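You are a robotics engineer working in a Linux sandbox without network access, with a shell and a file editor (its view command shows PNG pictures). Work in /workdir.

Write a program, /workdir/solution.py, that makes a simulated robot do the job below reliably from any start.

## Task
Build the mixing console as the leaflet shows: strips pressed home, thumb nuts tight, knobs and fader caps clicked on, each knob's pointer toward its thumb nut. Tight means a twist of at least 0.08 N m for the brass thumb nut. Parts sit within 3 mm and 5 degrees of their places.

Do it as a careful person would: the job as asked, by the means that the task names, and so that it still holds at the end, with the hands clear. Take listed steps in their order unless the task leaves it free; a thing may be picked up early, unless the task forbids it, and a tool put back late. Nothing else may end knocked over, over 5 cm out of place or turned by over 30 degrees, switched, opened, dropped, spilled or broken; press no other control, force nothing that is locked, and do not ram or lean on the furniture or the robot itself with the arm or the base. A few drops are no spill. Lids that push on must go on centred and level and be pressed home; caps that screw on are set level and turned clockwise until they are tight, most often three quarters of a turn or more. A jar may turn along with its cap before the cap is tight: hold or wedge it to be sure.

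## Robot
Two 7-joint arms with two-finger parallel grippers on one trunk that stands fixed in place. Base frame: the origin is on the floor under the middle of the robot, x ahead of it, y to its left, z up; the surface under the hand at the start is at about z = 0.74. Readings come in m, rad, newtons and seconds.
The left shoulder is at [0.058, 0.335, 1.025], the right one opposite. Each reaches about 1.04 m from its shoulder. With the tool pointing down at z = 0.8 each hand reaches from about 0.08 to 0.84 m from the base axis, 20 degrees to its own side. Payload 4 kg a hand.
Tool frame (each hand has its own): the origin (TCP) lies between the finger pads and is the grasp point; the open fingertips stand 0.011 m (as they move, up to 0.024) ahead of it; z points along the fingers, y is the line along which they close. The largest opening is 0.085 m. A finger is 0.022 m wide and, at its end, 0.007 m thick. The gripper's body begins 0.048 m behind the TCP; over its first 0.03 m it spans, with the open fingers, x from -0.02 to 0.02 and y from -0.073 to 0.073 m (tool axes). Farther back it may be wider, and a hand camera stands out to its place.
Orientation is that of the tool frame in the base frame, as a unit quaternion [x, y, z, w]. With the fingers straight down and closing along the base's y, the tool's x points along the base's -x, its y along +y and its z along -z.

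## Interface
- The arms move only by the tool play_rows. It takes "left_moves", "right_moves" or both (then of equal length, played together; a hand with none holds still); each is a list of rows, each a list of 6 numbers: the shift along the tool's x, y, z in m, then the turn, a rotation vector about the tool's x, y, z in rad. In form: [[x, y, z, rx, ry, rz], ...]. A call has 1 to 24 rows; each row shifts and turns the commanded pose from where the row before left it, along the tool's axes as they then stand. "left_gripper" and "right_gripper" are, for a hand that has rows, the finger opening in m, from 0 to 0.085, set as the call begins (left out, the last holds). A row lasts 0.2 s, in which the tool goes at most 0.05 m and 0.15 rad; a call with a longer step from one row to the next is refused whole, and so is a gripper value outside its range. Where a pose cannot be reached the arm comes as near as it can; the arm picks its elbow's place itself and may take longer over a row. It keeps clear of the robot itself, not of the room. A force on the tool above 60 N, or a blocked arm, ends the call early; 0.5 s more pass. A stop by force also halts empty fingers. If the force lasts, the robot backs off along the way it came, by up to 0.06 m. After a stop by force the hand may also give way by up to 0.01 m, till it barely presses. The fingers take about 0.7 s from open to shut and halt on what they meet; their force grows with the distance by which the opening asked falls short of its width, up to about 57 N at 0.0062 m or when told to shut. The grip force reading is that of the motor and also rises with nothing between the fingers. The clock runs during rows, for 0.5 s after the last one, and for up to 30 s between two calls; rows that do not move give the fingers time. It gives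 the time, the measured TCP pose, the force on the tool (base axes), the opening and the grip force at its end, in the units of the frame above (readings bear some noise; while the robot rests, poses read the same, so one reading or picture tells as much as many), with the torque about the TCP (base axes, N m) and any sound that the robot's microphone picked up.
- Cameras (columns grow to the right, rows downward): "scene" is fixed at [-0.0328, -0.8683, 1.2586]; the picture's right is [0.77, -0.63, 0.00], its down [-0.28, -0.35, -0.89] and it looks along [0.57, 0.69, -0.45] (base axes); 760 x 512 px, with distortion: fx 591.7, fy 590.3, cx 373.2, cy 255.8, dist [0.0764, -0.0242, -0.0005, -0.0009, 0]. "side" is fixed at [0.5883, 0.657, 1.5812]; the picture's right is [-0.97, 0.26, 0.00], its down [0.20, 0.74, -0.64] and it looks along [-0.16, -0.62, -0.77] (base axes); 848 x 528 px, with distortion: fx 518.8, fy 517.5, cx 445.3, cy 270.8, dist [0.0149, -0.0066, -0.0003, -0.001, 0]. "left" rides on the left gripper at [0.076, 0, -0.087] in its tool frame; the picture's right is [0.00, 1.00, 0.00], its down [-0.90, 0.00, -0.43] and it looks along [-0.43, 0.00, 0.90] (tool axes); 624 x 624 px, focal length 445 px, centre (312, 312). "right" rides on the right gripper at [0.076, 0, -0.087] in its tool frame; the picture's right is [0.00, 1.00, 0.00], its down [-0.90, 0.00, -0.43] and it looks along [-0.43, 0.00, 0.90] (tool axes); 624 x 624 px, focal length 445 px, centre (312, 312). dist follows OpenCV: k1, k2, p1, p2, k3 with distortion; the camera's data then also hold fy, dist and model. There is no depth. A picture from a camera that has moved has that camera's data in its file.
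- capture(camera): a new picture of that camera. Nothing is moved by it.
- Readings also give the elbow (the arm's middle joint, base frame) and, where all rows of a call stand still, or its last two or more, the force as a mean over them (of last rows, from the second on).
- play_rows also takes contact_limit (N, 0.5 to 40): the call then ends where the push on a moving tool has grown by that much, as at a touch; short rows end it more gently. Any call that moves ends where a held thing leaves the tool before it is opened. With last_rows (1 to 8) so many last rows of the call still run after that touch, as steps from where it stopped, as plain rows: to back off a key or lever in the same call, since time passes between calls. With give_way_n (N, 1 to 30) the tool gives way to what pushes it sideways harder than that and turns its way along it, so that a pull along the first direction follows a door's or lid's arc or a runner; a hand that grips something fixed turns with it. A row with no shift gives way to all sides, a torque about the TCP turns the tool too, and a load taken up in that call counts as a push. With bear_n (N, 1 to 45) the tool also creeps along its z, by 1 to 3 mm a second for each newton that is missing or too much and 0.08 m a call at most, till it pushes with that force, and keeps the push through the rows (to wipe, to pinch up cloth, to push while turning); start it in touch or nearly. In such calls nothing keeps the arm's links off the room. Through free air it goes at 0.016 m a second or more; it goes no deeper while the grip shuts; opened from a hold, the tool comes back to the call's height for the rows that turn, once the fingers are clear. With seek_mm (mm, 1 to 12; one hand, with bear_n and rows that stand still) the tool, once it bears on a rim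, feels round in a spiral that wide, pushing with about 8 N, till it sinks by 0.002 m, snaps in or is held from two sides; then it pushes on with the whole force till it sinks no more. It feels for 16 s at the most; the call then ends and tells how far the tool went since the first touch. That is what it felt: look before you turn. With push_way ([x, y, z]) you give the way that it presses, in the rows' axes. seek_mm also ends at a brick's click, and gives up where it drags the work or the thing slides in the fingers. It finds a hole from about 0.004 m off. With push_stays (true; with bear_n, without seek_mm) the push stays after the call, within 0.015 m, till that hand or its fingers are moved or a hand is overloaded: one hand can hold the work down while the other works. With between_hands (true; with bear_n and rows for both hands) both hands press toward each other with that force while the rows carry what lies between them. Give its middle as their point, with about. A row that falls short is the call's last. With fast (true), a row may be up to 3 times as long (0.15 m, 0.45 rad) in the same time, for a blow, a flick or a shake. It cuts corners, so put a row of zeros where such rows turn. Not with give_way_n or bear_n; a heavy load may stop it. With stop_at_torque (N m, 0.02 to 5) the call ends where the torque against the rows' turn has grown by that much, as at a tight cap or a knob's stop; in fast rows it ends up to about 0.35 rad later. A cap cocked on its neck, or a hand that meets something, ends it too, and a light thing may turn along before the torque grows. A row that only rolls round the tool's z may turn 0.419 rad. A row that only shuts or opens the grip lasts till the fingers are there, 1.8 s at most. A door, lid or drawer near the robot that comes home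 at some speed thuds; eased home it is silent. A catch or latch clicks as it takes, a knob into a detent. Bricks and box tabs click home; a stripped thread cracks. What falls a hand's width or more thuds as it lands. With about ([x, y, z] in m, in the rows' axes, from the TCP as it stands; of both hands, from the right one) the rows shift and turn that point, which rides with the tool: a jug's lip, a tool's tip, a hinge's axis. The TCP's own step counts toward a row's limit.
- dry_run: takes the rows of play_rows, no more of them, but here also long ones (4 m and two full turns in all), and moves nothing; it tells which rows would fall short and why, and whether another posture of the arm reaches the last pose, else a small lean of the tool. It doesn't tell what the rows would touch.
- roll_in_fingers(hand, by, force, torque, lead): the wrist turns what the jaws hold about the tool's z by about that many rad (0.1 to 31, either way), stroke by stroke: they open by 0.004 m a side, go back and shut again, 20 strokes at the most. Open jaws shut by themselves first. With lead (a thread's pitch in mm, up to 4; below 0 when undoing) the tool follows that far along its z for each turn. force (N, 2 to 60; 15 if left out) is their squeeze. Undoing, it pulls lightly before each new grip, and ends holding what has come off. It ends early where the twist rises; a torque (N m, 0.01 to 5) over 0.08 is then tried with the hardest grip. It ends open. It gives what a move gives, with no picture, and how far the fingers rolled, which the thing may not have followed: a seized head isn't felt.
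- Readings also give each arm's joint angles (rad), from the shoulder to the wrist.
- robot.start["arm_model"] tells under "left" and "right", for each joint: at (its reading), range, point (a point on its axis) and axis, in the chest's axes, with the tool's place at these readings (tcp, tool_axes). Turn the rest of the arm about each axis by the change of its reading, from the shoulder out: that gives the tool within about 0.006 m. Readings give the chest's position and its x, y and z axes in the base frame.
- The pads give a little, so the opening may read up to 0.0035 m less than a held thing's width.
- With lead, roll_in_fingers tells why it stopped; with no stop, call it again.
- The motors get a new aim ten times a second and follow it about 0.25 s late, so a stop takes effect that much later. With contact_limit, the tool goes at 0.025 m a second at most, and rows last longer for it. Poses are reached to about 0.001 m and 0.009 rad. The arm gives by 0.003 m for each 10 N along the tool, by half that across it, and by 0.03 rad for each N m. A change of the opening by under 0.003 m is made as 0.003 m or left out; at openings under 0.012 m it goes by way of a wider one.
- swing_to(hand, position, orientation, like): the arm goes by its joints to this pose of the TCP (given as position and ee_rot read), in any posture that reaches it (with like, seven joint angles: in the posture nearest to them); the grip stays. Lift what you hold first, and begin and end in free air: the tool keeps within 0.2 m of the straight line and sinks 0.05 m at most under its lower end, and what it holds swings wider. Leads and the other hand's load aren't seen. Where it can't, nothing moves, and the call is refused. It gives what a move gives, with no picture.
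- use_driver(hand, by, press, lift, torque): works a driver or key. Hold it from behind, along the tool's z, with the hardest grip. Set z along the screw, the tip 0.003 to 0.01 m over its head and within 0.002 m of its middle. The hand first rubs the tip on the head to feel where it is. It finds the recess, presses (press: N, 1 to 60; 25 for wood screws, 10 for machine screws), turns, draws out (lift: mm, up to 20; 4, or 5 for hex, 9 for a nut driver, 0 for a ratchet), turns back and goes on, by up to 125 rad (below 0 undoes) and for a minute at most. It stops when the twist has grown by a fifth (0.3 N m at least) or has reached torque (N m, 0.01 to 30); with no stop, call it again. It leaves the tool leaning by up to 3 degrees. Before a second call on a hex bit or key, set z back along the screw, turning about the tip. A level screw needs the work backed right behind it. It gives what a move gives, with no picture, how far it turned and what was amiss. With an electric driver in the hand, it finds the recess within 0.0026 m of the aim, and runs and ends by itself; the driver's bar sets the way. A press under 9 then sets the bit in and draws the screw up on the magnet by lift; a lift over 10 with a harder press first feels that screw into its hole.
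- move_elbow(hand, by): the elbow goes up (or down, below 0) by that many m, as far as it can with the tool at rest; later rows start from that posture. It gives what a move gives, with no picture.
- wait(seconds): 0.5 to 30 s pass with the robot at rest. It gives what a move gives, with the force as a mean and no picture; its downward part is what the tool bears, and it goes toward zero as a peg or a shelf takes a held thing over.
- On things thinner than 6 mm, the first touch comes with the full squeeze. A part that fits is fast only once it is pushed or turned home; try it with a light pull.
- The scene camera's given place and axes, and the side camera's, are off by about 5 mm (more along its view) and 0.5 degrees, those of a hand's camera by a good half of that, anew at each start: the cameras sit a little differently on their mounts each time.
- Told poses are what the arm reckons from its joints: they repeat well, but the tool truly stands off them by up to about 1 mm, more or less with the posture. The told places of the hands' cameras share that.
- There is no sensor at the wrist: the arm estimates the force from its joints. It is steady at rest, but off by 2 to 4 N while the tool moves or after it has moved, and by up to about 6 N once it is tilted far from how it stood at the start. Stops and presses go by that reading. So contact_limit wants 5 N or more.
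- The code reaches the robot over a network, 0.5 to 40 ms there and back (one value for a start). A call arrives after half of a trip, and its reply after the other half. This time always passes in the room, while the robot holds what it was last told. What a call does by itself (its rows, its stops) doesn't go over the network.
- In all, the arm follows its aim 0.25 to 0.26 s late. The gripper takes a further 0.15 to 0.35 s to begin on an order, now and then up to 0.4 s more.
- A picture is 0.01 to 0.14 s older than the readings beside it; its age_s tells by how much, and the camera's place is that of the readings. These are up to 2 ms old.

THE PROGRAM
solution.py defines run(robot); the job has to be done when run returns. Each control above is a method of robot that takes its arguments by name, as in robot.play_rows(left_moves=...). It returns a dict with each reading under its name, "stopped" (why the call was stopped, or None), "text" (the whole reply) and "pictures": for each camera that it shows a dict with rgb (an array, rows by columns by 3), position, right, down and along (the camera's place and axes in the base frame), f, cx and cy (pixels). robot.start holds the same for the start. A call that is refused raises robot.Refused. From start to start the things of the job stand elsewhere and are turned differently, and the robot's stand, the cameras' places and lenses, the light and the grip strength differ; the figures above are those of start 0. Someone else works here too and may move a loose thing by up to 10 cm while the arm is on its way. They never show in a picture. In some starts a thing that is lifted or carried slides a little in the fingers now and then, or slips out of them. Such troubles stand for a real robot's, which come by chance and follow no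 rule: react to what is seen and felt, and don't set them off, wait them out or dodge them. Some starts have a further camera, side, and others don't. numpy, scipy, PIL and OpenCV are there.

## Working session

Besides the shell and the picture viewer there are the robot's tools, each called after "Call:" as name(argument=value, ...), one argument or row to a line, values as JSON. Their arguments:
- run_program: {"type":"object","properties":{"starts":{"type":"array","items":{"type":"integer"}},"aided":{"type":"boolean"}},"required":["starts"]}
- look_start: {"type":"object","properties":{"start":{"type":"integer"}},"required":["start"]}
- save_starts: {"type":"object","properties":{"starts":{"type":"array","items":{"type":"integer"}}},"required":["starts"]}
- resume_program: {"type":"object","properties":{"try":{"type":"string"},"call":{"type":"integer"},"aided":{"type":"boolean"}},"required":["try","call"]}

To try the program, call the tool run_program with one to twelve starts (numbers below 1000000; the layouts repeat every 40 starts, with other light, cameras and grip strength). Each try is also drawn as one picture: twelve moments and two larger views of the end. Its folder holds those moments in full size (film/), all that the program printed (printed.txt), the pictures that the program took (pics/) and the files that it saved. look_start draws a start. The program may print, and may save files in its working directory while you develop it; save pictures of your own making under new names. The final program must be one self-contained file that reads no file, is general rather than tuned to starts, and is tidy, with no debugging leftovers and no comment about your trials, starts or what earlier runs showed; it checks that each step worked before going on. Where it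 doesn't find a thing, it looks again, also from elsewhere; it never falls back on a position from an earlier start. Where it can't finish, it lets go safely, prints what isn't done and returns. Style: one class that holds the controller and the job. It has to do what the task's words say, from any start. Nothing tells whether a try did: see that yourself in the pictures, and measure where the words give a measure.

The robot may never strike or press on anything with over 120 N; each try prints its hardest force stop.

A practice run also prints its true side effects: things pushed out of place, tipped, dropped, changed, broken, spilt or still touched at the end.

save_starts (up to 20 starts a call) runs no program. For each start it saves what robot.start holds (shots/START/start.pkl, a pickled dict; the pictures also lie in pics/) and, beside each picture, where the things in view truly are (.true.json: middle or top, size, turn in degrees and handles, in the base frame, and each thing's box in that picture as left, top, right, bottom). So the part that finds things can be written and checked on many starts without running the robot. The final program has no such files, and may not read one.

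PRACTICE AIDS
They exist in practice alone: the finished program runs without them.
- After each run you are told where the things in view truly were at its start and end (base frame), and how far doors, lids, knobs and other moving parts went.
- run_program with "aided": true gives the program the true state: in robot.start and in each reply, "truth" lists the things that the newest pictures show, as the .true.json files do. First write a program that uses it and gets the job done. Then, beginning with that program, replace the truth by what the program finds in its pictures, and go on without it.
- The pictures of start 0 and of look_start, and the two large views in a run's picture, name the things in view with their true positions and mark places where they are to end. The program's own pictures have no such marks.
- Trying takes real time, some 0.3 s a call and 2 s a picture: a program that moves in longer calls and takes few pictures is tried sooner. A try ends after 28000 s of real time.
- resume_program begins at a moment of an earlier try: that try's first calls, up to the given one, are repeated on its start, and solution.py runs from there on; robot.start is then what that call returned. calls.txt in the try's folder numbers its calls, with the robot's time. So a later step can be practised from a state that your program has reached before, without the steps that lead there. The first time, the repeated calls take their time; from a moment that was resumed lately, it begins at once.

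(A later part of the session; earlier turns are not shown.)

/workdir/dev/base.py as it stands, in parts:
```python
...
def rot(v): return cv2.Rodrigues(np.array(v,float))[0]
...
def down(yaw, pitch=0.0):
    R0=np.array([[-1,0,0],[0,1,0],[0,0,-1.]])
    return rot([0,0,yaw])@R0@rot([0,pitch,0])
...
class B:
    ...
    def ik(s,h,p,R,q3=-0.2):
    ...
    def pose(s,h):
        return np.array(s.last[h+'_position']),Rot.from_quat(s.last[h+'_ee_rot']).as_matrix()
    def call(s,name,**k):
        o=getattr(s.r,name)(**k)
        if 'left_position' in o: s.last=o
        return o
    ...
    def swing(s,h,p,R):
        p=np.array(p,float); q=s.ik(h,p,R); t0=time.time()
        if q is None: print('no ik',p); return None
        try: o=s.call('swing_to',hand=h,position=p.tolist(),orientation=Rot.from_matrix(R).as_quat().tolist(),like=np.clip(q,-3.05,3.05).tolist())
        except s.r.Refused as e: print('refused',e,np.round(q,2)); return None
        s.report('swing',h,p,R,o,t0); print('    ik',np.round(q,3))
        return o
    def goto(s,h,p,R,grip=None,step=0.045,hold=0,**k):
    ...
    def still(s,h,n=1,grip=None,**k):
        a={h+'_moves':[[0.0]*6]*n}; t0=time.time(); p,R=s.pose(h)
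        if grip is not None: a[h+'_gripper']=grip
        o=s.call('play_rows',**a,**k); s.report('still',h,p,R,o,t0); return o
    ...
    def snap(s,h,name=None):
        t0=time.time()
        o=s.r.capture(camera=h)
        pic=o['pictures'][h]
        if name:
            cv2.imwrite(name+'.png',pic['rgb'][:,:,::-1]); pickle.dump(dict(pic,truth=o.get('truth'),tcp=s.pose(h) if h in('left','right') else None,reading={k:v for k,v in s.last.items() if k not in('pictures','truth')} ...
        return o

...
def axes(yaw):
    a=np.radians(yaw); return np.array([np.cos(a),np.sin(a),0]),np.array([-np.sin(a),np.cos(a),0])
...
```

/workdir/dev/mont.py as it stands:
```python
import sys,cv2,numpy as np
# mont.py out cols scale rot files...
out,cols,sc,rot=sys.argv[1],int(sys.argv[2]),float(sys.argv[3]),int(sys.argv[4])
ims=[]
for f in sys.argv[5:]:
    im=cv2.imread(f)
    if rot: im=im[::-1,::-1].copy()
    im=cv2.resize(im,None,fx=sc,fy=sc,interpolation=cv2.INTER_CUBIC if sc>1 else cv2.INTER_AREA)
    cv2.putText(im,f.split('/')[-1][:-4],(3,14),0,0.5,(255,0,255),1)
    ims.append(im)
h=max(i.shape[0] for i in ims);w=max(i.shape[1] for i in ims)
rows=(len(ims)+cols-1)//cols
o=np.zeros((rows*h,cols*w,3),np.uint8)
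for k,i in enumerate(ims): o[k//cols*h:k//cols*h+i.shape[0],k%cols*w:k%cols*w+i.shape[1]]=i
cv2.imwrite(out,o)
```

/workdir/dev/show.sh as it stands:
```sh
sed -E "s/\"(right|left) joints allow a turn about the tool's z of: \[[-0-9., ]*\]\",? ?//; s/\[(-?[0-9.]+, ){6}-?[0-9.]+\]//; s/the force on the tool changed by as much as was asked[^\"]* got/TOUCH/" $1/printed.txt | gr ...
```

View /workdir/dev/m.png

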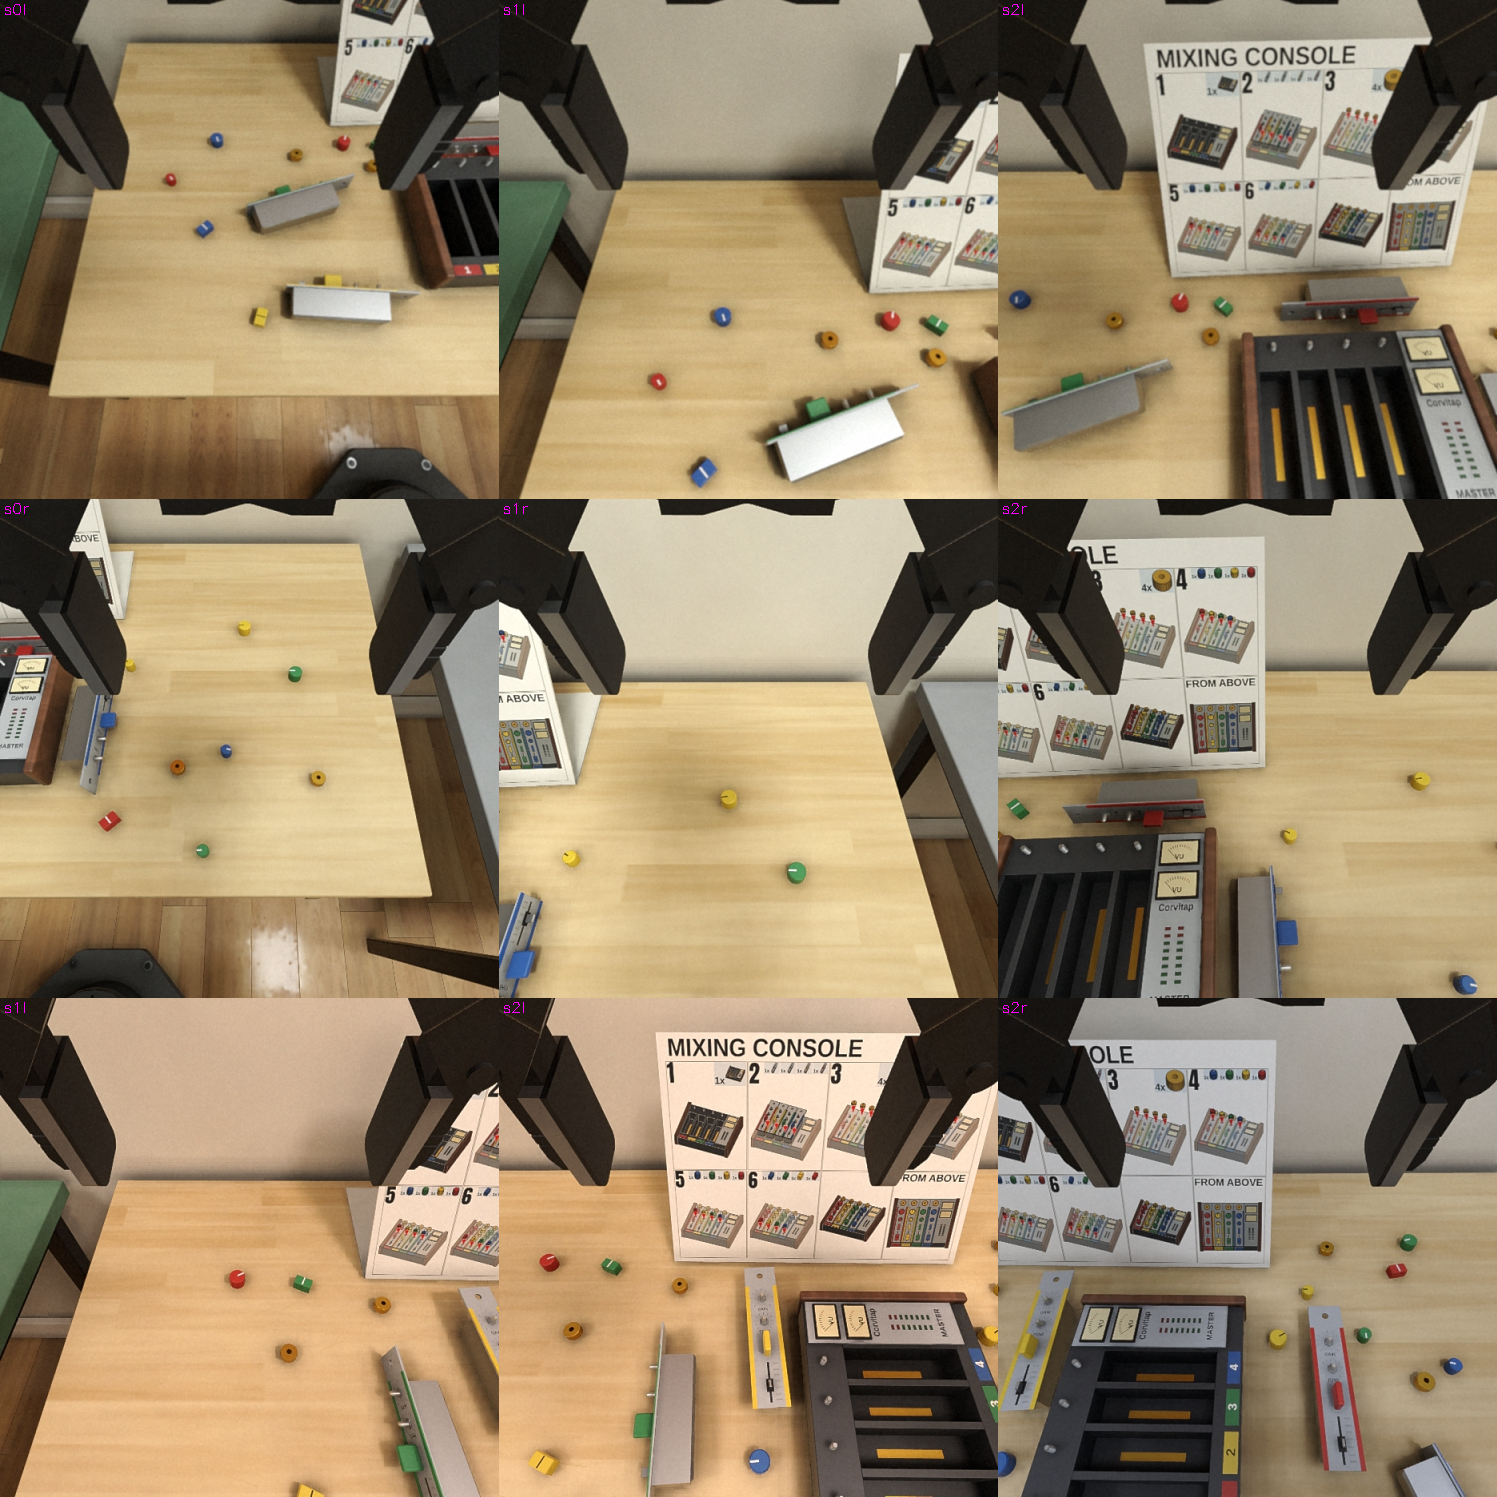

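```bash
cd /workdir; bash dev/show.sh runs/006_start0 260 | head -90; echo; head -50 runs/006_start0/calls.txt | cut -c1-150
```

```text
swing left [0.3  0.55 1.  ] err [0.2 0.  0.4] [0.11 0.11 0.  ] None  F [0.9, -0.4, -1.2] w 0.0851 0.1 t 14.8 real 7.5
swing right [ 0.6026 -0.2651  0.871 ] err [ 0.3 -0.  -0.3] [-0.   -0.23  0.2 ] None  F [-0.6, 1.6, -0.6] w 0.0851 0.1 t 17.0 real 1.6
goto right [ 0.6026 -0.2651  0.841 ] err [-0.5  0.2  0.2] [ 0.    0.46 -0.26] None  F [0.5, -0.3, 1.6] w 0.0304 0.1 t 18.8 real 1.1
goto right [ 0.6026 -0.2651  0.811 ] err [0.4 0.4 0.2] [-0.   -0.34  0.2 ] None  F [0.5, -0.2, 0.2] w 0.0304 0.1 t 19.5 real 0.5
still right [ 0.603  -0.2647  0.8112] err [-0.4 -0.3 -0.2] [ 0.11 -0.    0.  ] None  F [-0.1, 0.1, 0.3] w 0.0067 56.7 t 20.9 real 1.1
   >> [] [0.6026, -0.265, 0.811] [-0.07, 0.34, 0.13]
goto right [ 0.6026 -0.2651  0.886 ] err [ 0.3 -0.7 -0.3] [-0.34  0.   -0.26] None  F [-0.6, -0.7, -2.4] w 0.0067 56.9 t 22.8 real 1.8
   >> [] [0.6029, -0.2658, 0.8857] [0.21, 0.12, 0.13]
goto right [ 0.5738 -0.1298  0.881 ] err [-0.2  0.4  0.6] [0.34 0.23 0.18] None  F [-0.8, -0.1, -3.1] w 0.0067 57.0 t 24.9 real 1.9
   >> [] [0.5736, -0.1294, 0.8816] [0.09, -0.03, 0.1]
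goto right [ 0.5738 -0.1298  0.841 ] err [-0.7 -0.6  0. ] [ 0.   -0.11  0.18] None  F [1.0, 0.3, -0.4] w 0.0067 56.1 t 27.4 real 2.4
   >> [] [0.5731, -0.1304, 0.841] [-0.14, 0.3, 0.19]
goto right [ 0.5738 -0.1298  0.817 ] err [0.  0.1 5.5] [ 0.    0.   -0.28] stopped in row 9 (right hand): TOUCH  F [0.6, -0.9, -1.9] w 0.0067 56.8 t 30.0 real 2.3
   >> ["stopped in row 9 (right hand): TOUCH"] [0.5738, -0.1297, 0.8225] [0.18, 0.4, 0.15]
still right [ 0.5738 -0.1297  0.8225] err [ 0.1  0.  -0.2] [ 0.   -0.11 -0.  ] None  F [-2.1, -2.0, 7.9] w 0.0067 56.7 t 32.1 real 2.1
   >> [] [0.5739, -0.1297, 0.8223] [-0.12, 0.47, 0.13]
still right [ 0.5739 -0.1297  0.8223] err [ 0.1  0.2 -0.1] [-0.11 -0.   -0.  ] None  F [-5.5, -3.7, 18.7] w 0.0067 56.6 t 34.2 real 2.1
   >> [] [0.574, -0.1295, 0.8222] [-0.03, 0.62, 0.14]
still right [ 0.574  -0.1295  0.8222] err [ 0.1  0.2 -0.1] [-0.11 -0.   -0.11] None  F [-7.9, -4.9, 27.1] w 0.0067 56.6 t 36.4 real 2.4
   >> [] [0.5741, -0.1293, 0.8221] [-0.13, 0.76, 0.14]
still right [ 0.5741 -0.1293  0.8221] err [-1.  -0.5 -1.1] [ 0.23 -0.23  0.  ] None  F [-15.2, -6.0, 38.5] w 0.0067 56.9 t 38.5 real 2.2
   >> ['heard: snap'] [0.5731, -0.1298, 0.821] [-0.42, 0.56, 0.22]
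still right [ 0.5731 -0.1298  0.821 ] err [0.  0.  0.2] [0. 0. 0.] None  F [0.4, -0.3, 0.5] w 0.0301 0.0 t 40.4 real 1.6
   >> [] [0.5731, -0.1298, 0.8212] [-0.06, -0.02, 0.12]
goto right [ 0.5738 -0.1298  0.871 ] err [  1.3   0.5 -23.8] [-0.12  0.46  0.18] None  F [-0.3, 0.3, 0.0] w 0.0301 0.0 t 41.3 real 0.9
swing right [ 0.5552 -0.3348  0.868 ] err [ 0.1 -0.2  0.3] [-0.    0.16 -0.  ] None  F [0.0, 0.4, -0.9] w 0.0301 0.1 t 45.5 real 2.2
goto right [ 0.5552 -0.3348  0.808 ] err [-0.4  0.2 -0.4] [ 0.08 -0.24 -0.  ] None  F [-0.1, 0.1, 0.8] w 0.0358 0.1 t 47.0 real 1.2
goto right [ 0.5552 -0.3348  0.768 ] err [ 1.  -0.4  0.2] [-0.24 -0.08 -0.  ] None  F [-0.7, 0.9, 1.9] w 0.0365 0.1 t 47.9 real 0.5
still right [ 0.5562 -0.3352  0.7682] err [-0.2  0.   0.1] [-0.08  0.08 -0.  ] None  F [0.1, -0.2, 1.2] w 0.0198 56.4 t 49.2 real 1.1
   >> [] [0.556, -0.3352, 0.7683] [0.03, 0.01, -0.15]
goto right [ 0.5552 -0.3348  0.868 ] err [-0.4  0.3  0.2] [-0.    0.16  0.16] None  F [0.8, 0.0, -2.7] w 0.0198 56.4 t 50.6 real 1.5
goto right [ 0.6728 -0.1285  0.851 ] err [ 0.8 -0.8  0.6] [ 0.24 -0.08 -0.16] None  F [-0.7, -0.1, 0.4] w 0.0198 56.5 t 52.9 real 2.9
   >> [] [0.6736, -0.1293, 0.8516] [0.08, -0.04, -0.08]
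goto right [ 0.6728 -0.1285  0.836 ] err [-0.2  0.1  0.2] [ 0.24 -0.08 -0.  ] None  F [0.7, 0.9, -0.1] w 0.0198 56.7 t 54.2 real 1.3
   >> [] [0.6726, -0.1284, 0.8362] [-0.09, 0.33, -0.14]
goto right [ 0.6728 -0.1285  0.818 ] err [-0.6 -0.7  9.8] [-0.08  0.24 -0.16] stopped in row 8 (right hand): TOUCH  F [0.3, 0.7, -0.1] w 0.0198 56.7 t 56.3 real 2.5
   >> ["stopped in row 8 (right hand): TOUCH"] [0.6722, -0.1292, 0.8278] [0.07, 0.04, 0.12]
   >> ['fingers rolled: 12.008', 'strokes: 5'] [0.672, -0.1279, 0.8256] [0.02, -0.14, 0.02]
   >> ['fingers rolled: 12.008', 'strokes: 6'] [0.6731, -0.1288, 0.8237] [-0.03, -0.04, 0.04]
   >> ['fingers rolled: 12.008', 'strokes: 6'] [0.6726, -0.1284, 0.8229] [0.09, 0.07, 0.14]
still right [ 0.6726 -0.1284  0.8229] err [-0.1  0.   0. ] [0. 0. 0.] None  F [0.8, -0.2, -0.5] w 0.0358 0.1 t 222.7 real 0.6
goto right [ 0.6725 -0.1284  0.8829] err [ 0.   1.1 -0.9] [-0.24  0.22  0.  ] None  F [1.2, 0.3, -0.8] w 0.0358 0.0 t 223.6 real 0.6
swing right [ 0.4465 -0.189   0.888 ] err [0.  0.1 0. ] [-0.13  0.19 -0.02] None  F [0.9, 0.0, -1.5] w 0.0358 0.1 t 230.6 real 4.0
goto right [ 0.4465 -0.189   0.808 ] err [ 0.2 -0.5  0.1] [ 0.22 -0.13 -0.02] None  F [0.3, -0.5, -0.9] w 0.0358 0.0 t 232.1 real 0.9
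goto right [ 0.4465 -0.189   0.768 ] err [ 1.2 -0.1  9. ] [-0.56 -1.62 -0.52] None  F [-4.7, -3.4, 19.7] w 0.0358 0.5 t 233.2 real 1.0
still right [ 0.4477 -0.1891  0.777 ] err [ 1.4  1.4 -2.6] [0.44 0.58 0.51] None  F [-0.6, -0.9, 14.6] w 0.0221 56.7 t 234.6 real 1.7
   >> [] [0.4491, -0.1877, 0.7744] [0.02, -0.26, 0.11]
goto right [ 0.4465 -0.189   0.888 ] err [-0.6 -1.2 -6.2] [-0.1   0.76  0.08] None  F [0.1, 1.2, -1.0] w 0.0221 56.7 t 236.0 real 1.7
swing right [ 0.638  -0.1289  0.881 ] err [-0.1 -0.5  0.1] [-0.    0.11 -0.05] None  F [0.2, 0.4, 0.6] w 0.0221 57.0 t 251.3 real 16.2
goto right [ 0.638  -0.1289  0.851 ] err [-0.3  0.8 -0.1] [-0.    0.11 -0.05] None  F [-0.7, 0.1, -0.3] w 0.0221 56.5 t 252.7 real 1.6
   >> [] [0.6377, -0.1281, 0.8509] [-0.05, -0.12, 0.0]
goto right [ 0.638  -0.1289  0.836 ] err [0.4 0.  3.5] [ 0.    0.   -0.05] None  F [-1.1, -0.4, 5.8] w 0.0221 56.4 t 254.0 real 1.6
   >> [] [0.6384, -0.1289, 0.8395] [-0.02, -0.06, 0.11]
goto right [ 0.638  -0.1289  0.818 ] err [ 0.4  0.  21.5] [-0.    0.11 -0.05] stopped in row 4 (right hand): TOUCH  F [-0.6, 0.5, 0.3] w 0.0221 57.0 t 255.2 real 1.6
   >> ["stopped in row 4 (right hand): TOUCH"] [0.6384, -0.1289, 0.8395] [-0.12, -0.15, 0.04]
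still right [ 0.6384 -0.1289  0.8395] err [ 0.6 -0.7 -7.9] [-0.11 -0.12 -0.11] None  F [3.5, -0.8, -1.7] w 0.0221 56.7 t 257.4 real 2.7
   >> [] [0.639, -0.1296, 0.8316] [0.09, 0.17, 0.18]
still right [ 0.639  -0.1296  0.8316] err [ 0.2  0.3 -2. ] [-0.11 -0.34  0.  ] None  F [-3.0, -2.7, 18.9] w 0.0221 56.2 t 259.5 real 2.6
   >> [] [0.6392, -0.1293, 0.8296] [-0.28, 0.24, 0.16]
still right [ 0.6392 -0.1293  0.8296] err [ 0.2  0.2 -0.2] [-0.23 -0.12 -0.  ] None  F [-7.5, -4.1, 30.2] w 0.0221 56.7 t 261.6 real 2.7
   >> [] [0.6394, -0.1291, 0.8294] [-0.43, 0.33, 0.15]
still right [ 0.6394 -0.1291  0.8294] err [ 0.   0.  -0.1] [ 0.11 -0.11  0.12] None  F [-11.6, -6.0, 39.4] w 0.0221 56.6 t 263.7 real 2.8
   >> [] [0.6394, -0.1291, 0.8293] [-0.43, 0.39, 0.15]
still right [ 0.6394 -0.1291  0.8293] err [-0.2  0.1  0. ] [0. 0. 0.] None  F [-0.6, 0.7, 0.2] w 0.0365 0.0 t 265.7 real 1.6
goto right [ 0.638  -0.1289  0.871 ] err [ -0.2  -0.7 -27.1] [ 0.34  0.12 -0.05] None  F [0.1, -0.2, -1.5] w 0.0365 0.0 t 266.4 real 0.7
swing right [ 0.4125 -0.3738  0.888 ] err [ 0.4 -0.1 -0.4] [-0.16  0.03  0.16] None  F [-0.8, 0.6, 0.7] w 0.0365 0.1 t 280.4 real 6.4
goto right [ 0.4125 -0.3738  0.808 ] err [-0.4  0.4  0.6] [-0.16  0.03  0.16] None  F [-0.4, -0.1, 1.1] w 0.0304 0.0 t 281.9 real 1.0
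goto right [ 0.4125 -0.3738  0.768 ] err [-0.2  0.2 -0.1] [ 0.38 -0.16 -0.41] None  F [-1.4, 0.3, 0.1] w 0.0304 0.0 t 283.1 real 0.6
still right [ 0.4123 -0.3736  0.7679] err [ 0.   0.  -0.1] [0. 0. 0.] None  F [-1.4, 0.3, 0.2] w 0.0141 56.2 t 284.4 real 0.8
   >> [] [0.4123, -0.3736, 0.7678] [-0.19, -0.16, 0.12]
goto right [ 0.4125 -0.3738  0.888 ] err [0.2 0.  0.4] [-0.06  0.1   0.16] None  F [-0.4, -2.1, -2.4] w 0.0141 56.8 t 285.9 real 1.3
swing right [ 0.5298 -0.1303  0.881 ] err [-0.2 -0.1 -0.6] [-0.11 -0.12 -0.17] None  F [0.6, -1.1, 0.1] w 0.0141 56.9 t 299.7 real 11.3
goto right [ 0.5298 -0.1303  0.851 ] err [-0.2  0.5  0.4] [0.23 0.23 0.41] None  F [-0.4, 0.7, -1.3] w 0.0141 56.2 t 301.0 real 1.5
   >> [] [0.5296, -0.1298, 0.8514] [-0.02, -0.07, -0.01]
goto right [ 0.5298 -0.1303  0.836 ] err [ 0.  -0.6  0.2] [-0.11 -0.23 -0.17] None  F [-1.2, 0.6, -0.5] w 0.0141 56.8 t 302.4 real 1.3
   >> [] [0.5298, -0.1309, 0.8362] [0.06, -0.14, 0.13]
goto right [ 0.5298 -0.1303  0.818 ] err [ 0.  -0.2  4.7] [-0.11 -0.23 -0.17] stopped in row 10 (right hand): TOUCH  F [-0.6, -1.0, 1.0] w 0.0141 56.3 t 304.9 real 3.1
   >> ["stopped in row 10 (right hand): TOUCH"] [0.5298, -0.1305, 0.8227] [0.26, -0.07, 0.08]
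still right [ 0.5298 -0.1305  0.8227] err [0.3 0.2 0. ] [ 0.12 -0.23  0.  ] None  F [-3.0, -2.4, 9.6] w 0.0141 57.1 t 307.1 real 3.1
   >> [] [0.5301, -0.1303, 0.8227] [0.26, -0.04, 0.09]
still right [ 0.5301 -0.1303  0.8227] err [0.2 0.1 0. ] [0. 0. 0.] None  F [-5.9, -4.0, 18.7] w 0.0141 56.2 t 309.2 real 3.5
   >> [] [0.5303, -0.1302, 0.8227] [0.24, 0.06, 0.08]
still right [ 0.5303 -0.1302  0.8227] err [0.  0.1 0. ] [ 0.   -0.   -0.11] None  F [-10.1, -6.1, 30.9] w 0.0141 56.2 t 311.3 real 3.2
   >> [] [0.5303, -0.1301, 0.8227] [0.21, 0.03, 0.05]
still right [ 0.5303 -0.1301  0.8227] err [0.2 0.3 0. ] [0. 0. 0.] None  F [-13.5, -7.9, 42.1] w 0.0141 56.7 t 313.4 real 3.7
   >> [] [0.5305, -0.1298, 0.8227] [-0.1, 0.06, 0.15]
still right [ 0.5305 -0.1298  0.8227] err [-0.1 -0.4  0. ] [0. 0. 0.] None  F [-0.8, 0.6, 0.7] w 0.0358 0.1 t 315.6 real 2.2
goto right [ 0.5298 -0.1303  0.871 ] err [  0.4  -0.7 -20.9] [-0.12  0.57  0.29] None  F [0.2, 1.5, -0.7] w 0.0358 0.1 t 316.5 real 0.8
swing right [ 0.5968 -0.1714  0.8843] err [ 0.3  0.1 -0.3] [ 0.05  0.11 -0.15] None  F [1.0, -1.6, -0.4] w 0.0358 0.1 t 329.1 real 7.1

1 14.8 s swing_to
2 17.0 s swing_to
3 18.8 s play_rows
4 19.5 s play_rows
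5 19.5 s capture
6 20.9 s play_rows
7 20.9 s capture
8 22.8 s play_rows
9 22.8 s capture
10 24.9 s play_rows
11 24.9 s capture
12 27.4 s play_rows
13 27.4 s capture
14 30.0 s play_rows
15 30.0 s capture
16 32.1 s play_rows
17 34.2 s play_rows
18 36.4 s play_rows
19 38.5 s play_rows
20 38.5 s capture
21 40.4 s play_rows
22 41.3 s play_rows
23 41.4 s capture
24 45.5 s swing_to
25 47.0 s play_rows
26 47.0 s capture
27 47.9 s play_rows
28 49.2 s play_rows
29 49.2 s capture
30 50.6 s play_rows
31 52.9 s play_rows
32 52.9 s capture
33 54.2 s play_rows
34 56.3 s play_rows
35 56.3 s capture
36 104.0 s roll_in_fingers
37 104.0 s capture
38 162.6 s roll_in_fingers
39 162.6 s capture
40 221.8 s roll_in_fingers
41 221.8 s capture
42 222.7 s play_rows
43 223.6 s play_rows
44 223.7 s capture
45 230.6 s swing_to
46 232.1 s play_rows
47 232.1 s capture
48 233.2 s play_rows
49 234.6 s play_rows
50 234.6 s capture
```

```bash
cd /workdir; head -40 runs/007_start0/printed.txt | cut -c1-420
```

```text
   >> ['fingers rolled: 1.693', 'strokes: 3', 'stopped: the twist at the wrist rose to the torque asked for'] [0.6732, -0.1289, 0.8215] [-0.11, 0.09, -0.01] -0.833 237.2

right_ee_rot: [0.959, -0.282, -0.005, 0.008]
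right_wrist_force: [0.4, 0.9, 0.1]
right_mean force: [0.35, 0.75, 0.12]
right_moment: [-0.11, 0.09, -0.01]
right_width: 0.0307
right_grasp_force: 0.0
right_joint angles: [0.368, 1.016, 0.129, 0.93, -0.11, 1.216, -0.833]
right_elbow: [0.3963, -0.206, 1.2459]
chest position: [-0.0, 0.0002, 1.0248]
chest axes: [[1.0, 0.0, 0.0], [0.0, 1.0, 0.0], [0.0, 0.0, 1.0]]
fingers rolled: 1.693
strokes: 3
stopped: the twist at the wrist rose to the torque asked for
still right [ 0.6732 -0.1289  0.8215] err [0.  0.  0.1] [0. 0. 0.] None [0.368, 1.016, 0.127, 0.932, -0.11, 1.216, -0.833] F [0.5, 0.9, -0.3] w 0.0208 57.2 t 238.4 real 1.5
   >> ['stopped in row 2 (right hand): the torque grew by the amount asked; the commanded pose is now the measured one'] [0.6732, -0.1289, 0.8216] [0.0, 0.03, 0.04] -0.845 239.3
[-0.3, 0.2, -1.5]
   >> ['stopped in row 4 (right hand): the torque grew by the amount asked; the commanded pose is now the measured one'] [0.6732, -0.129, 0.8216] [0.12, 0.17, 0.06] -0.901 240.5
[0.5, -0.6, -1.0]
   >> ['stopped in row 6 (right hand): the torque grew by the amount asked; the commanded pose is now the measured one'] [0.673, -0.129, 0.8215] [0.14, 0.13, -0.07] -1.004 242.9
[0.3, -1.2, -0.4]
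still right [ 0.673  -0.129   0.8215] err [0.  0.  0.1] [ 0.11 -0.04  0.25] None [0.38, 1.012, 0.166, 0.942, -0.15, 1.21, -1.0] F [0.6, -0.7, -0.7] w 0.0365 0.1 t 244.0 real 0.8
goto right [ 0.673  -0.129   0.8816] err [0.6 0.2 0.2] [0. 0. 0.] None [0.379, 0.956, 0.171, 0.86, -0.143, 1.346, -1.009] F [0.9, 0.2, -0.5] w 0.0365 0.2 t 244.9 real 0.6
swing right [ 0.6033 -0.3697  0.888 ] err [ 0.2 -0.2  0.3] [ 0.    0.11 -0.05] None [-0.215, 0.714, -0.25, 1.367, 0.183, 1.086, 3.018] F [-0.4, 1.8, -0.3] w 0.0365 0.1 t 257.3 real 6.0
    ik [-0.188  0.707 -0.2    1.372  0.147  1.077  3.045]
goto right [ 0.6033 -0.3697  0.808 ] err [-0.6  0.3 -0.1] [ 0.    0.11 -0.05] None [-0.295, 0.846, -0.394, 1.449, 0.368, 0.923, 2.876] F [-0.3, 1.4, -1.5] w 0.0304 0.0 t 258.8 real 1.1
goto right [ 0.6033 -0.3697  0.768 ] err [ 0.6  0.2 -0.4] [ 0.1  -0.46 -0.05] None [-0.286, 0.906, -0.374, 1.477, 0.4, 0.829, 2.852] F [0.6, 1.0, 0.5] w 0.0304 0.0 t 259.7 real 0.5
still right [ 0.6039 -0.3695  0.7676] err [-0.2 -0.1  0. ] [0. 0. 0.] None [-0.286, 0.906, -0.374, 1.477, 0.4, 0.829, 2.852] F [0.8, 0.6, 1.2] w 0.016 57.1 t 261.0 real 0.8
   >> [] [0.6037, -0.3696, 0.7676] [-0.22, 0.09, 0.19] 2.852 261.0
goto right [ 0.6033 -0.3697  0.888 ] err [0.1 0.  0.7] [-0.11  0.12 -0.05] None [-0.321, 0.745, -0.452, 1.361, 0.337, 1.114, 2.904] F [0.1, 0.1, -0.3] w 0.016 56.5 t 262.7 real 1.4
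swing right [ 0.6058 -0.1294  0.881 ] err [ 0.  -0.3 -0.1] [-0.    0.23  0.29] None [0.258, 0.796, -0.182, 1.215, 0.141, 1.147, -0.426] F [-0.1, 0.0, -0.3] w 0.016 56.8 t 273.0 real 9.6
    ik [ 0.249  0.795 -0.2    1.22   0.156  1.142 -0.443]
goto right [ 0.6058 -0.1294  0.851 ] err [0.  0.3 0.3] [-0.11 -0.12 -0.28] None [0.264, 0.826, -0.171, 1.257, 0.145, 1.068, -0.442] F [-1.0, 1.2, -0.3] w 0.016 57.4 t 274.3 real 1.5
   >> [] [0.6058, -0.1291, 0.8513] [-0.08, -0.06, 0.01] -0.442 274.3
goto right [ 0.6058 -0.1294  0.836 ] err [-0.1  0.2 -0.3] [-0.11 -0.12 -0.28] None [0.265, 0.845, -0.168, 1.274, 0.148, 1.033, -0.443] F [-0.5, -0.3, -0.7] w 0.016 56.7 t 275.7 real 1.2
   >> [] [0.6057, -0.1292, 0.8357] [0.07, -0.16, 0.12] -0.443 275.7
goto right [ 0.6058 -0.1294  0.818 ] err [-0.7 -0.   6.4] [-0.11 -0.    0.29] stopped in row 8 (right hand): the force on the tool changed by as much as was asked; the commanded pose now lies on the row's line, as far along as the tool got [0.265, 0.86, -0.166, 1.285, 0.152, 1.011, -0.438] F [-0.2, -0.8, 1.0] w 0.016 56.2 t 277.7 real 2.6
   >> ["stopped in row 8 (right hand): the force on the tool changed by as much as was asked; the commanded pose now lies on the row's line, as far along as t"] [0.6051, -0.1294, 0.8244] [0.21, 0.02, 0.22] -0.438 277.7
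still right [ 0.6051 -0.1294  0.8244] err [ 0.   0.  -0.1] [ 0.   -0.11  0.  ] None [0.267, 0.86, -0.166, 1.285, 0.152, 1.009, -0.438] F [-3.4, -2.3, 10.1] w 0.016 56.5 t 279.9 real 2.9
```

```bash
cd /workdir; cat > dev/exp_phys.py <<'EOF'
def brief(b,o,h,tag,ref=None):
    p,R=b.pose(h)
    print('##',tag,np.round((p-(0 if ref is None else ref))*1000,1),'F',o[h+'_wrist_force'],'M',o[h+'_moment'],'w',o[h+'_width'],'q7',o[h+'_joint angles'][6],'t',o['time_s'],[l[:70] for l in o['text'].split('\n') if not l.startswith(('left','right','chest','time_s'))])
def run(robot):
    b=B(robot); h='right'; b.report=lambda *a:None
    cx,cy=axes(-89.26); C=np.array([0.587,-0.094,0.74])-0.0004*cx
    p,R=b.pose(h); b.goto(h,p+0.08*Z,R)
    Rs=rot([0,0,np.radians(179)])@rot([0,np.radians(-84),0]); ps=np.array([0.434,-0.517,0.7597])-Rs@[0,0,0.0325]
    ph=np.radians(45); zt=-np.array([np.sin(ph),0,np.cos(ph)]); T=np.array([-0.006*np.sin(ph),-0.023,0.046+0.011*np.sin(ph)])
    for sg in (1,-1):
        yt=np.array([0,sg,0.]); Rg=np.array([np.cross(yt,zt),yt,zt]).T; pg=T-0.024*zt
        print(sg,b.ik(h,ps+Rs@pg,Rs@Rg),(Rs@Rg)[:,0])
        if (Rs@Rg)[2,0]>0: break
    P,R=ps+Rs@pg,Rs@Rg
    b.swing(h,P+0.15*Z,R); b.goto(h,P-0.04*R[:,2],R,grip=0.034,hold=2); b.snap(h,'r0')
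    brief(b,b.goto(h,P,R,step=0.02),h,'at tab',P); brief(b,b.still(h,1,0.0),h,'grip',P); b.snap(h,'r1')
    brief(b,b.goto(h,P+0.06*Z,R,step=0.02),h,'lift',P); b.snap(h,'r2')
    Ru=rot([0,0,np.radians(179)]); pu=np.array([0.43,-0.517,0.74]); P,R=pu+Ru@pg,Ru@Rg
    brief(b,b.goto(h,P+0.04*Z,R),h,'turned',P); b.snap(h,'r3')
    brief(b,b.goto(h,P+0.006*Z,R),h,'near',P)
    brief(b,b.goto(h,P-0.003*Z,R,step=0.002,contact_limit=6),h,'down',P); b.snap(h,'r4')
    brief(b,b.still(h,1,0.036),h,'open',P); b.goto(h,P-0.05*R[:,2]+0.01*Z,R); b.goto(h,P+0.14*Z,R)
    # regrasp
    R=down(np.radians(179-90)); P=pu+Ru@[0,-0.023,0.071]
    b.swing(h,P+0.08*Z,R); b.goto(h,P+0.04*Z,R,grip=0.026,hold=2); b.snap(h,'r5'); b.goto(h,P,R,step=0.02); brief(b,b.still(h,1,0.0),h,'grip',P)
    b.goto(h,P+0.09*Z,R)
    S=C-0.09*cx+0.0093*cy+0.01*Z; P=S-0.023*cy+0.071*Z; R=down(np.radians(-89.26-90))
    b.swing(h,P+0.09*Z,R); brief(b,b.goto(h,P+0.05*Z,R,hold=2),h,'hover',P); b.snap(h,'r6')
    for dx,dy in ((0,0),(1.5,0),(-1.5,0),(3,0),(-3,0),(0,1.5),(0,-1.5),(0,3),(0,-3)):
        Q=P+(dx*cx+dy*cy)/1000
        b.goto(h,Q+0.047*Z,R,hold=1); brief(b,b.goto(h,Q-0.001*Z,R,step=0.004,contact_limit=8),h,'strip %s %s'%(dx,dy),Q)
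        b.goto(h,b.pose(h)[0]*[1,1,0]+(P[2]+0.047)*Z,R)
    b.goto(h,P+0.047*Z,R,hold=1); brief(b,b.goto(h,P-0.001*Z,R,step=0.004,contact_limit=8),h,'strip',P)
    for i in range(9):
        o=b.call('play_rows',right_moves=[[0,0,0.002,0,0,0]]); brief(b,o,h,'press',P)
        if 'snap' in o['text']: break
    o=b.call('play_rows',right_moves=[[0,0,-0.002*(i+1),0,0,0]]); brief(b,o,h,'unload',P)
    b.still(h,1,0.026); brief(b,b.goto(h,P+0.08*Z,R),h,'up',P); b.snap(h,'r7')
    # small corrective moves
    for d in (0.0002,0.0002,0.0002,0.0005,0.0005,-0.0005,-0.0005,-0.0005,0.001,-0.001):
        brief(b,b.call('play_rows',right_moves=[[d,0,0,0,0,0]]),h,'small %s'%d,P)
    # nut
    P=np.array([0.5555,-0.335,0.768]); R=down(np.radians(180-45))
    b.swing(h,P+0.12*Z,R); b.goto(h,P+0.04*Z,R,grip=0.034,hold=2); b.goto(h,P,R,step=0.02); brief(b,b.still(h,1,0.0),h,'grip nut',P); b.snap(h,'n0')
    b.goto(h,P+0.11*Z,R)
    P=S+0.076*cy+(0.043+0.028)*Z; R=down(np.radians(90.74))
    b.goto(h,P+0.06*Z,R); b.goto(h,P+0.025*Z,R,hold=2); b.snap(h,'n1')
    for dx,dy in ((4,0),(-4,0),(0,4),(0,-4),(3,0),(-3,0),(0,3),(0,-3),(2,0),(-2,0),(0,2),(0,-2),(0,0)):
        Q=P+(dx*cx+dy*cy)/1000
        b.goto(h,Q+0.017*Z,R,hold=1); o=b.goto(h,Q-0.001*Z,R,step=0.002,contact_limit=8); brief(b,o,h,'nut %s %s'%(dx,dy),Q)
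        if b.pose(h)[0][2]<P[2]+0.009: break
        b.goto(h,b.pose(h)[0]*[1,1,0]+(P[2]+0.017)*Z,R)
    b.snap(h,'n2')
EOF
cat dev/base.py dev/exp_phys.py > solution.py
```

```text
(no output)
```

Call:
resume_program(
  try="runs/006_start0",
  call=22,
)

```text
start 0: the program ran to its end; ended at 167 s after 90 calls; force stops 0; side effects: none; picture: runs/009_start0/film.png
truly, at the start (base frame, m): console frame middle [0.587, -0.094, 0.772], turned -89.0 degrees; red channel strip middle [0.434, -0.517, 0.76], turned 179.0 degrees; yellow channel strip middle [0.63, 0.101, 0.772], turned -89.0 degrees; green channel strip middle [0.419, 0.052, 0.76], turned 1.0 degrees; blue channel strip middle [0.626, -0.266, 0.772], turned -91.0 degrees; brass thumb nut middle [0.728, -0.361, 0.747], turned 172.0 degrees; brass thumb nut middle [0.556, -0.335, 0.747], turned -86.0 degrees; brass thumb nut middle [0.719, 0.194, 0.747], turned 16.0 degrees; brass thumb nut middle [0.614, 0.281, 0.747], turned 91.0 degrees; large red knob middle [0.436, 0.41, 0.749], turned -125.0 degrees; large yellow knob middle [0.519, -0.476, 0.749], turned 96.0 degrees; large green knob middle [0.447, -0.189, 0.749], turned -22.0 degrees; large blue knob middle [0.428, 0.354, 0.749], turned 124.0 degrees; small red knob middle [0.4, 0.23, 0.749], turned 87.0 degrees; small yellow knob middle [0.654, -0.451, 0.749], turned 99.0 degrees; small green knob middle [0.594, -0.529, 0.749], turned -52.0 degrees
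truly, at the end (base frame, m): console frame middle [0.587, -0.094, 0.772], turned -89.0 degrees; red channel strip middle [0.378, -0.516, 0.76], turned 177.0 degrees; yellow channel strip middle [0.63, 0.101, 0.772], turned -89.0 degrees; green channel strip middle [0.419, 0.052, 0.76], turned 1.0 degrees; blue channel strip middle [0.596, -0.13, 0.783], turned -90.0 degrees; brass thumb nut middle [0.728, -0.361, 0.747], turned 172.0 degrees; brass thumb nut middle [0.617, -0.339, 0.747], turned -86.0 degrees; brass thumb nut middle [0.719, 0.194, 0.747], turned 16.0 degrees; brass thumb nut middle [0.614, 0.281, 0.747], turned 91.0 degrees; large red knob middle [0.436, 0.41, 0.749], turned -125.0 degrees; large yellow knob middle [0.519, -0.476, 0.749], turned 96.0 degrees; large green knob middle [0.447, -0.189, 0.749], turned -22.0 degrees; large blue knob middle [0.428, 0.354, 0.749], turned 124.0 degrees; small red knob middle [0.4, 0.23, 0.749], turned 87.0 degrees; small yellow knob middle [0.654, -0.451, 0.749], turned 99.0 degrees; small green knob middle [0.594, -0.529, 0.749], turned -52.0 degrees
 -0.3 -1.1] F [-0.3, -0.6, 0.8] M [0.07, -0.1, 0.49] w 0.0 q7 -0.644 t 134.8 []
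## press [ 0.3 -0.4 -3.2] F [-0.9, 1.2, 0.1] M [-0.12, -0.11, 0.22] w 0.0 q7 -0.644 t 135.5 []
## press [ 0.1 -0.3 -5.3] F [-0.8, -0.8, 0.4] M [0.16, -0.09, 0.18] w 0.0 q7 -0.644 t 136.2 []
## press [-0.  -0.2 -7.7] F [1.8, 0.6, -0.6] M [-0.03, 0.3, 0.08] w 0.0 q7 -0.646 t 136.9 []
## press [ 0.1 -0.3 -8.4] F [0.7, 1.3, 0.0] M [-0.11, 0.14, 0.03] w 0.0 q7 -0.646 t 137.6 []
## press [ -0.3  -0.2 -11.1] F [0.8, 1.1, -1.2] M [-0.05, 0.22, 0.03] w 0.0 q7 -0.646 t 138.3 []
## press [ -0.5  -0.4 -13.7] F [1.0, -0.4, 0.7] M [0.07, 0.1, 0.05] w 0.0 q7 -0.646 t 139.0 []
## press [ -0.2  -0.6 -14.7] F [0.6, -1.3, -0.2] M [0.12, 0.07, 0.16] w 0.0 q7 -0.646 t 139.7 []
## press [ -0.5  -0.7 -17.1] F [0.0, 0.2, -0.2] M [-0.1, 0.02, -0.02] w 0.0 q7 -0.646 t 140.4 []
## press [ -0.2  -0.6 -19.2] F [-0.3, 0.6, 1.1] M [-0.03, 0.03, -0.01] w 0.0 q7 -0.646 t 141.1 []
## unload [-0.2 -0.2 -1.8] F [-0.7, 1.0, -0.3] M [-0.19, -0.12, 0.23] w 0.0 q7 -0.644 t 141.8 []
## up [-0.2 -0.  81.1] F [-0.2, -0.6, -0.3] M [0.2, -0.01, 0.03] w 0.0259 q7 -0.628 t 144.2 []
## small 0.0002 [-0.2 -0.1 80.6] F [-0.3, -0.6, -0.4] M [0.2, -0.03, 0.02] w 0.0259 q7 -0.628 t 144.9 []
## small 0.0002 [-0.3 -0.1 80.4] F [-0.3, -0.6, -0.3] M [0.22, -0.03, 0.03] w 0.0259 q7 -0.628 t 145.6 []
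## small 0.0002 [ 0.5 -0.1 80.4] F [0.4, 0.4, -0.6] M [0.01, 0.06, -0.05] w 0.0259 q7 -0.628 t 146.3 []
## small 0.0005 [ 1.4 -0.7 81.2] F [-0.6, 0.8, -1.1] M [-0.05, 0.03, -0.17] w 0.0259 q7 -0.627 t 147.0 []
## small 0.0005 [ 1.3 -0.7 80.7] F [-0.5, 0.9, -1.1] M [-0.05, 0.03, -0.18] w 0.0259 q7 -0.627 t 147.7 []
## small -0.0005 [ 1.3 -0.7 80.8] F [-0.5, 0.9, -1.1] M [-0.06, 0.03, -0.18] w 0.0259 q7 -0.627 t 148.4 []
## small -0.0005 [ 0.6  0.2 81. ] F [-1.3, 1.0, 0.6] M [-0.12, -0.1, 0.09] w 0.0259 q7 -0.628 t 149.1 []
## small -0.0005 [ 0.7  0.1 81.2] F [-1.3, 1.0, 0.5] M [-0.12, -0.1, 0.08] w 0.0259 q7 -0.628 t 149.8 []
## small 0.001 [ 1.3 -0.4 81.3] F [-1.2, 1.0, 0.5] M [-0.06, -0.17, 0.08] w 0.0259 q7 -0.627 t 150.6 []
## small -0.001 [ 0.4 -0.  80.7] F [-1.0, 1.2, 0.2] M [-0.24, -0.15, 0.0] w 0.0259 q7 -0.628 t 151.2 []
    ik [-0.139  0.606 -0.2    1.568  0.137  0.982 -0.888]
## grip nut [0.3 0.2 0.5] F [0.4, -0.1, -0.2] M [0.01, 0.05, 0.24] w 0.0 q7 -0.895 t 157.3 []
## nut 4 0 [0.4 0.1 7. ] F [0.3, 0.9, 0.8] M [-0.07, 0.06, 0.21] w 0.0 q7 -2.019 t 166.7 ['stopped in row 9 (right hand): the force on the tool changed by as muc']
```

```bash
cd /workdir; head -22 runs/009_start0/printed.txt | cut -c1-250; python dev/mont.py dev/m.png 4 0.6 1 runs/009_start0/r{0,1,2,3,4,5}.png runs/009_start0/n0.png
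```

```text
1 [-0.36128038  1.13496077 -0.2         1.09669399  0.30295098  1.60715673  0.09732254] [ 0.7770276  -0.01356307 -0.62932039]
-1 [-0.36125728  1.13486953 -0.2         1.0968512   0.30291911  1.60709597 -3.04431617] [-0.7770276   0.01356307  0.62932039]
    ik [-0.357  0.934 -0.2    1.009  0.276  1.886 -2.985]
## at tab [-0.  -0.5  0.1] F [1.1, 1.2, 0.0] M [-0.12, 0.3, 0.14] w 0.0339 q7 -2.885 t 61.7 []
## grip [ 0.1 -0.5  0.2] F [1.2, 1.0, 0.1] M [-0.09, 0.25, 0.1] w 0.024 q7 -2.885 t 63.0 []
## lift [-0.  -0.1 60.1] F [2.8, 0.3, -1.6] M [-0.03, 0.21, -0.06] w 0.024 q7 -2.875 t 64.2 []
## turned [ 3.2  0.1 39.6] F [1.3, -1.4, -3.3] M [0.12, 0.03, 0.06] w 0.024 q7 -2.231 t 67.3 []
## near [ 3.3 -0.1 38.4] F [-0.1, -1.6, -2.2] M [0.11, 0.26, 0.24] w 0.024 q7 -2.168 t 68.0 []
## down [ 3.9 -1.8 30.7] F [0.6, -0.7, -3.5] M [0.12, 0.27, 0.13] w 0.024 q7 -1.243 t 70.0 []
## open [ 3.9 -1.8 30.8] F [0.5, 0.1, 0.4] M [0.04, 0.29, 0.01] w 0.0365 q7 -1.243 t 71.1 []
    ik [-0.568  0.429 -0.2    1.876  0.11   0.847 -1.276]
## grip [-0.   0.1 -0.2] F [0.5, -0.3, 0.6] M [0.01, 0.11, 0.24] w 0.0 q7 -1.304 t 81.7 []
    ik [ 0.475  0.828 -0.2    1.049  0.153  1.278 -0.643]
## hover [-0.5 -0.2 49.9] F [1.1, 0.2, -0.2] M [0.09, 0.25, 0.17] w 0.0 q7 -0.642 t 87.2 []
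## strip 0 0 [ 0.3  0.6 -1.4] F [0.8, 1.0, 0.6] M [-0.04, 0.05, 0.2] w 0.0 q7 -0.649 t 91.2 []
## strip 1.5 0 [-0.8 -0.4 -0.7] F [-0.9, 1.6, 2.0] M [-0.17, 0.08, 0.07] w 0.0 q7 -0.644 t 96.0 []
## strip -1.5 0 [-0.1  0.2 -1. ] F [-1.0, 0.6, 0.4] M [-0.08, -0.06, -0.02] w 0.0 q7 -0.644 t 100.9 []
## strip 3 0 [-0.1 -0.5 -2.2] F [0.7, 1.1, -0.3] M [0.03, 0.16, 0.11] w 0.0 q7 -0.634 t 105.6 []
## strip -3 0 [-0.2 -0.5 -1.6] F [0.3, 0.5, -0.6] M [0.11, -0.08, -0.1] w 0.0 q7 -0.651 t 110.3 []
## strip 0 1.5 [ 0.4 -0.6 -0.2] F [-0.2, 1.3, 0.7] M [-0.28, -0.16, 0.24] w 0.0 q7 -0.641 t 115.2 []
## strip 0 -1.5 [-0.4  0.9 -1.8] F [-1.2, -0.8, -0.1] M [0.03, -0.02, 0.09] w 0.0 q7 -0.644 t 120.1 []
## strip 0 3 [-0.7 -0.2 -0.7] F [-0.4, 0.9, 0.1] M [-0.16, -0.06, 0.02] w 0.0 q7 -0.649 t 125.2 []
```

View /workdir/dev/m.png

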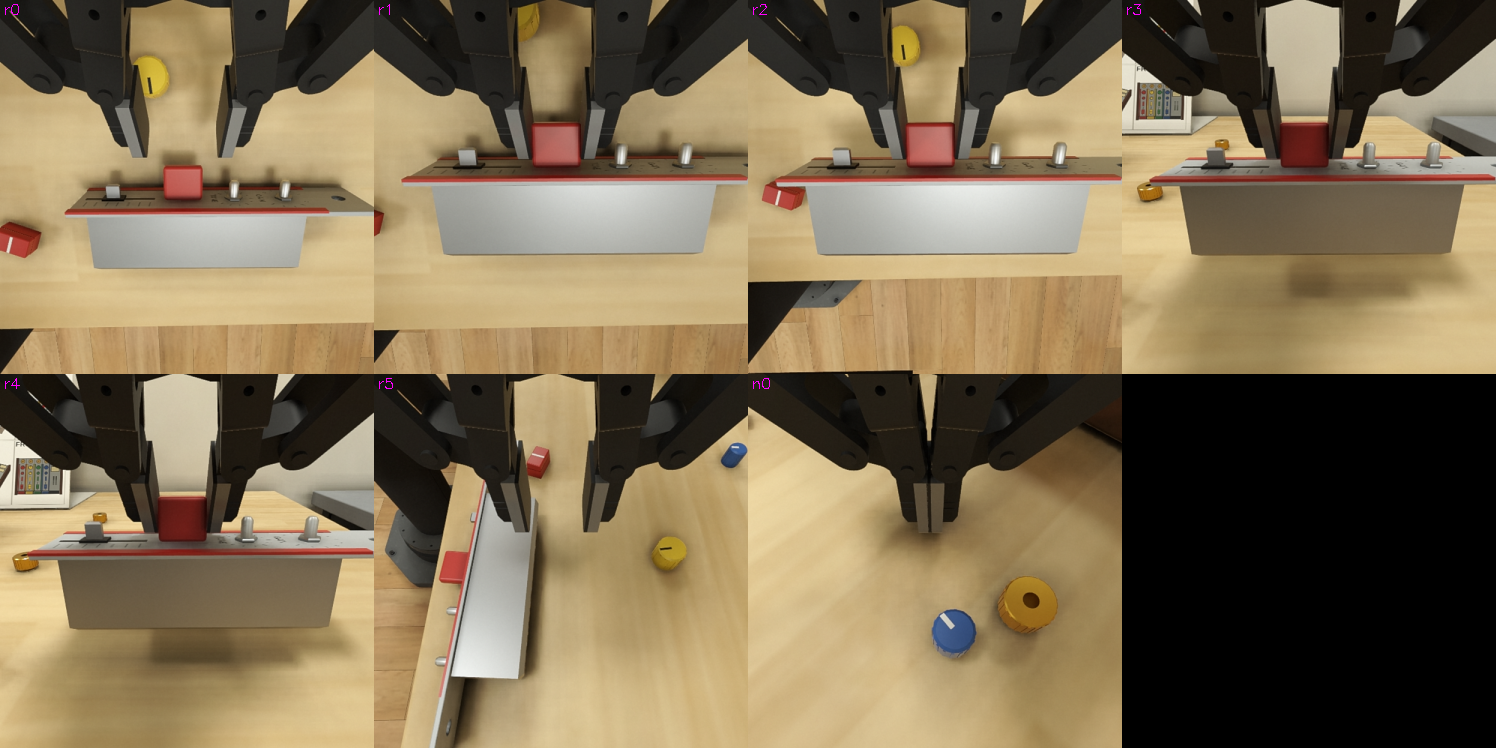

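```bash
cd /workdir; python - <<'EOF'
s=open('dev/exp_phys.py').read()
s=s.replace("pu=np.array([0.43,-0.517,0.74])","pu=np.array([0.468,-0.56,0.74])")
s=s.replace("""    for d in (0.0002,0.0002,0.0002,0.0005,0.0005,-0.0005,-0.0005,-0.0005,0.001,-0.001):
        brief(b,b.call('play_rows',right_moves=[[d,0,0,0,0,0]]),h,'small %s'%d,P)
""","")
s=s.replace("""b.goto(h,P+0.04*Z,R,grip=0.034,hold=2); b.goto(h,P,R,step=0.02); brief(b,b.still(h,1,0.0),h,'grip nut',P)""","""b.goto(h,P+0.07*Z,R,grip=0.034,hold=2); P=where(b,h,'nut',P); b.goto(h,P+0.04*Z,R,hold=1); b.goto(h,P,R,step=0.02); brief(b,b.still(h,1,0.0),h,'grip nut',P)""")
s=s.replace("def run(robot):","""def where(b,h,name,P):
    p,R=b.pose(h); b.goto(h,p+0.1*Z,R); T=b.snap(h)['truth']
    T=T['things'] if isinstance(T,dict) else T
    t=min([t for t in T if name in t['name']],key=lambda t:np.linalg.norm(t['centre']-P)); print(t)
    return np.r_[t['centre'][:2],P[2]]
def run(robot):""")
open('dev/exp_phys.py','w').write(s)
EOF
cat dev/base.py dev/exp_phys.py > solution.py
```

```text
(no output)
```

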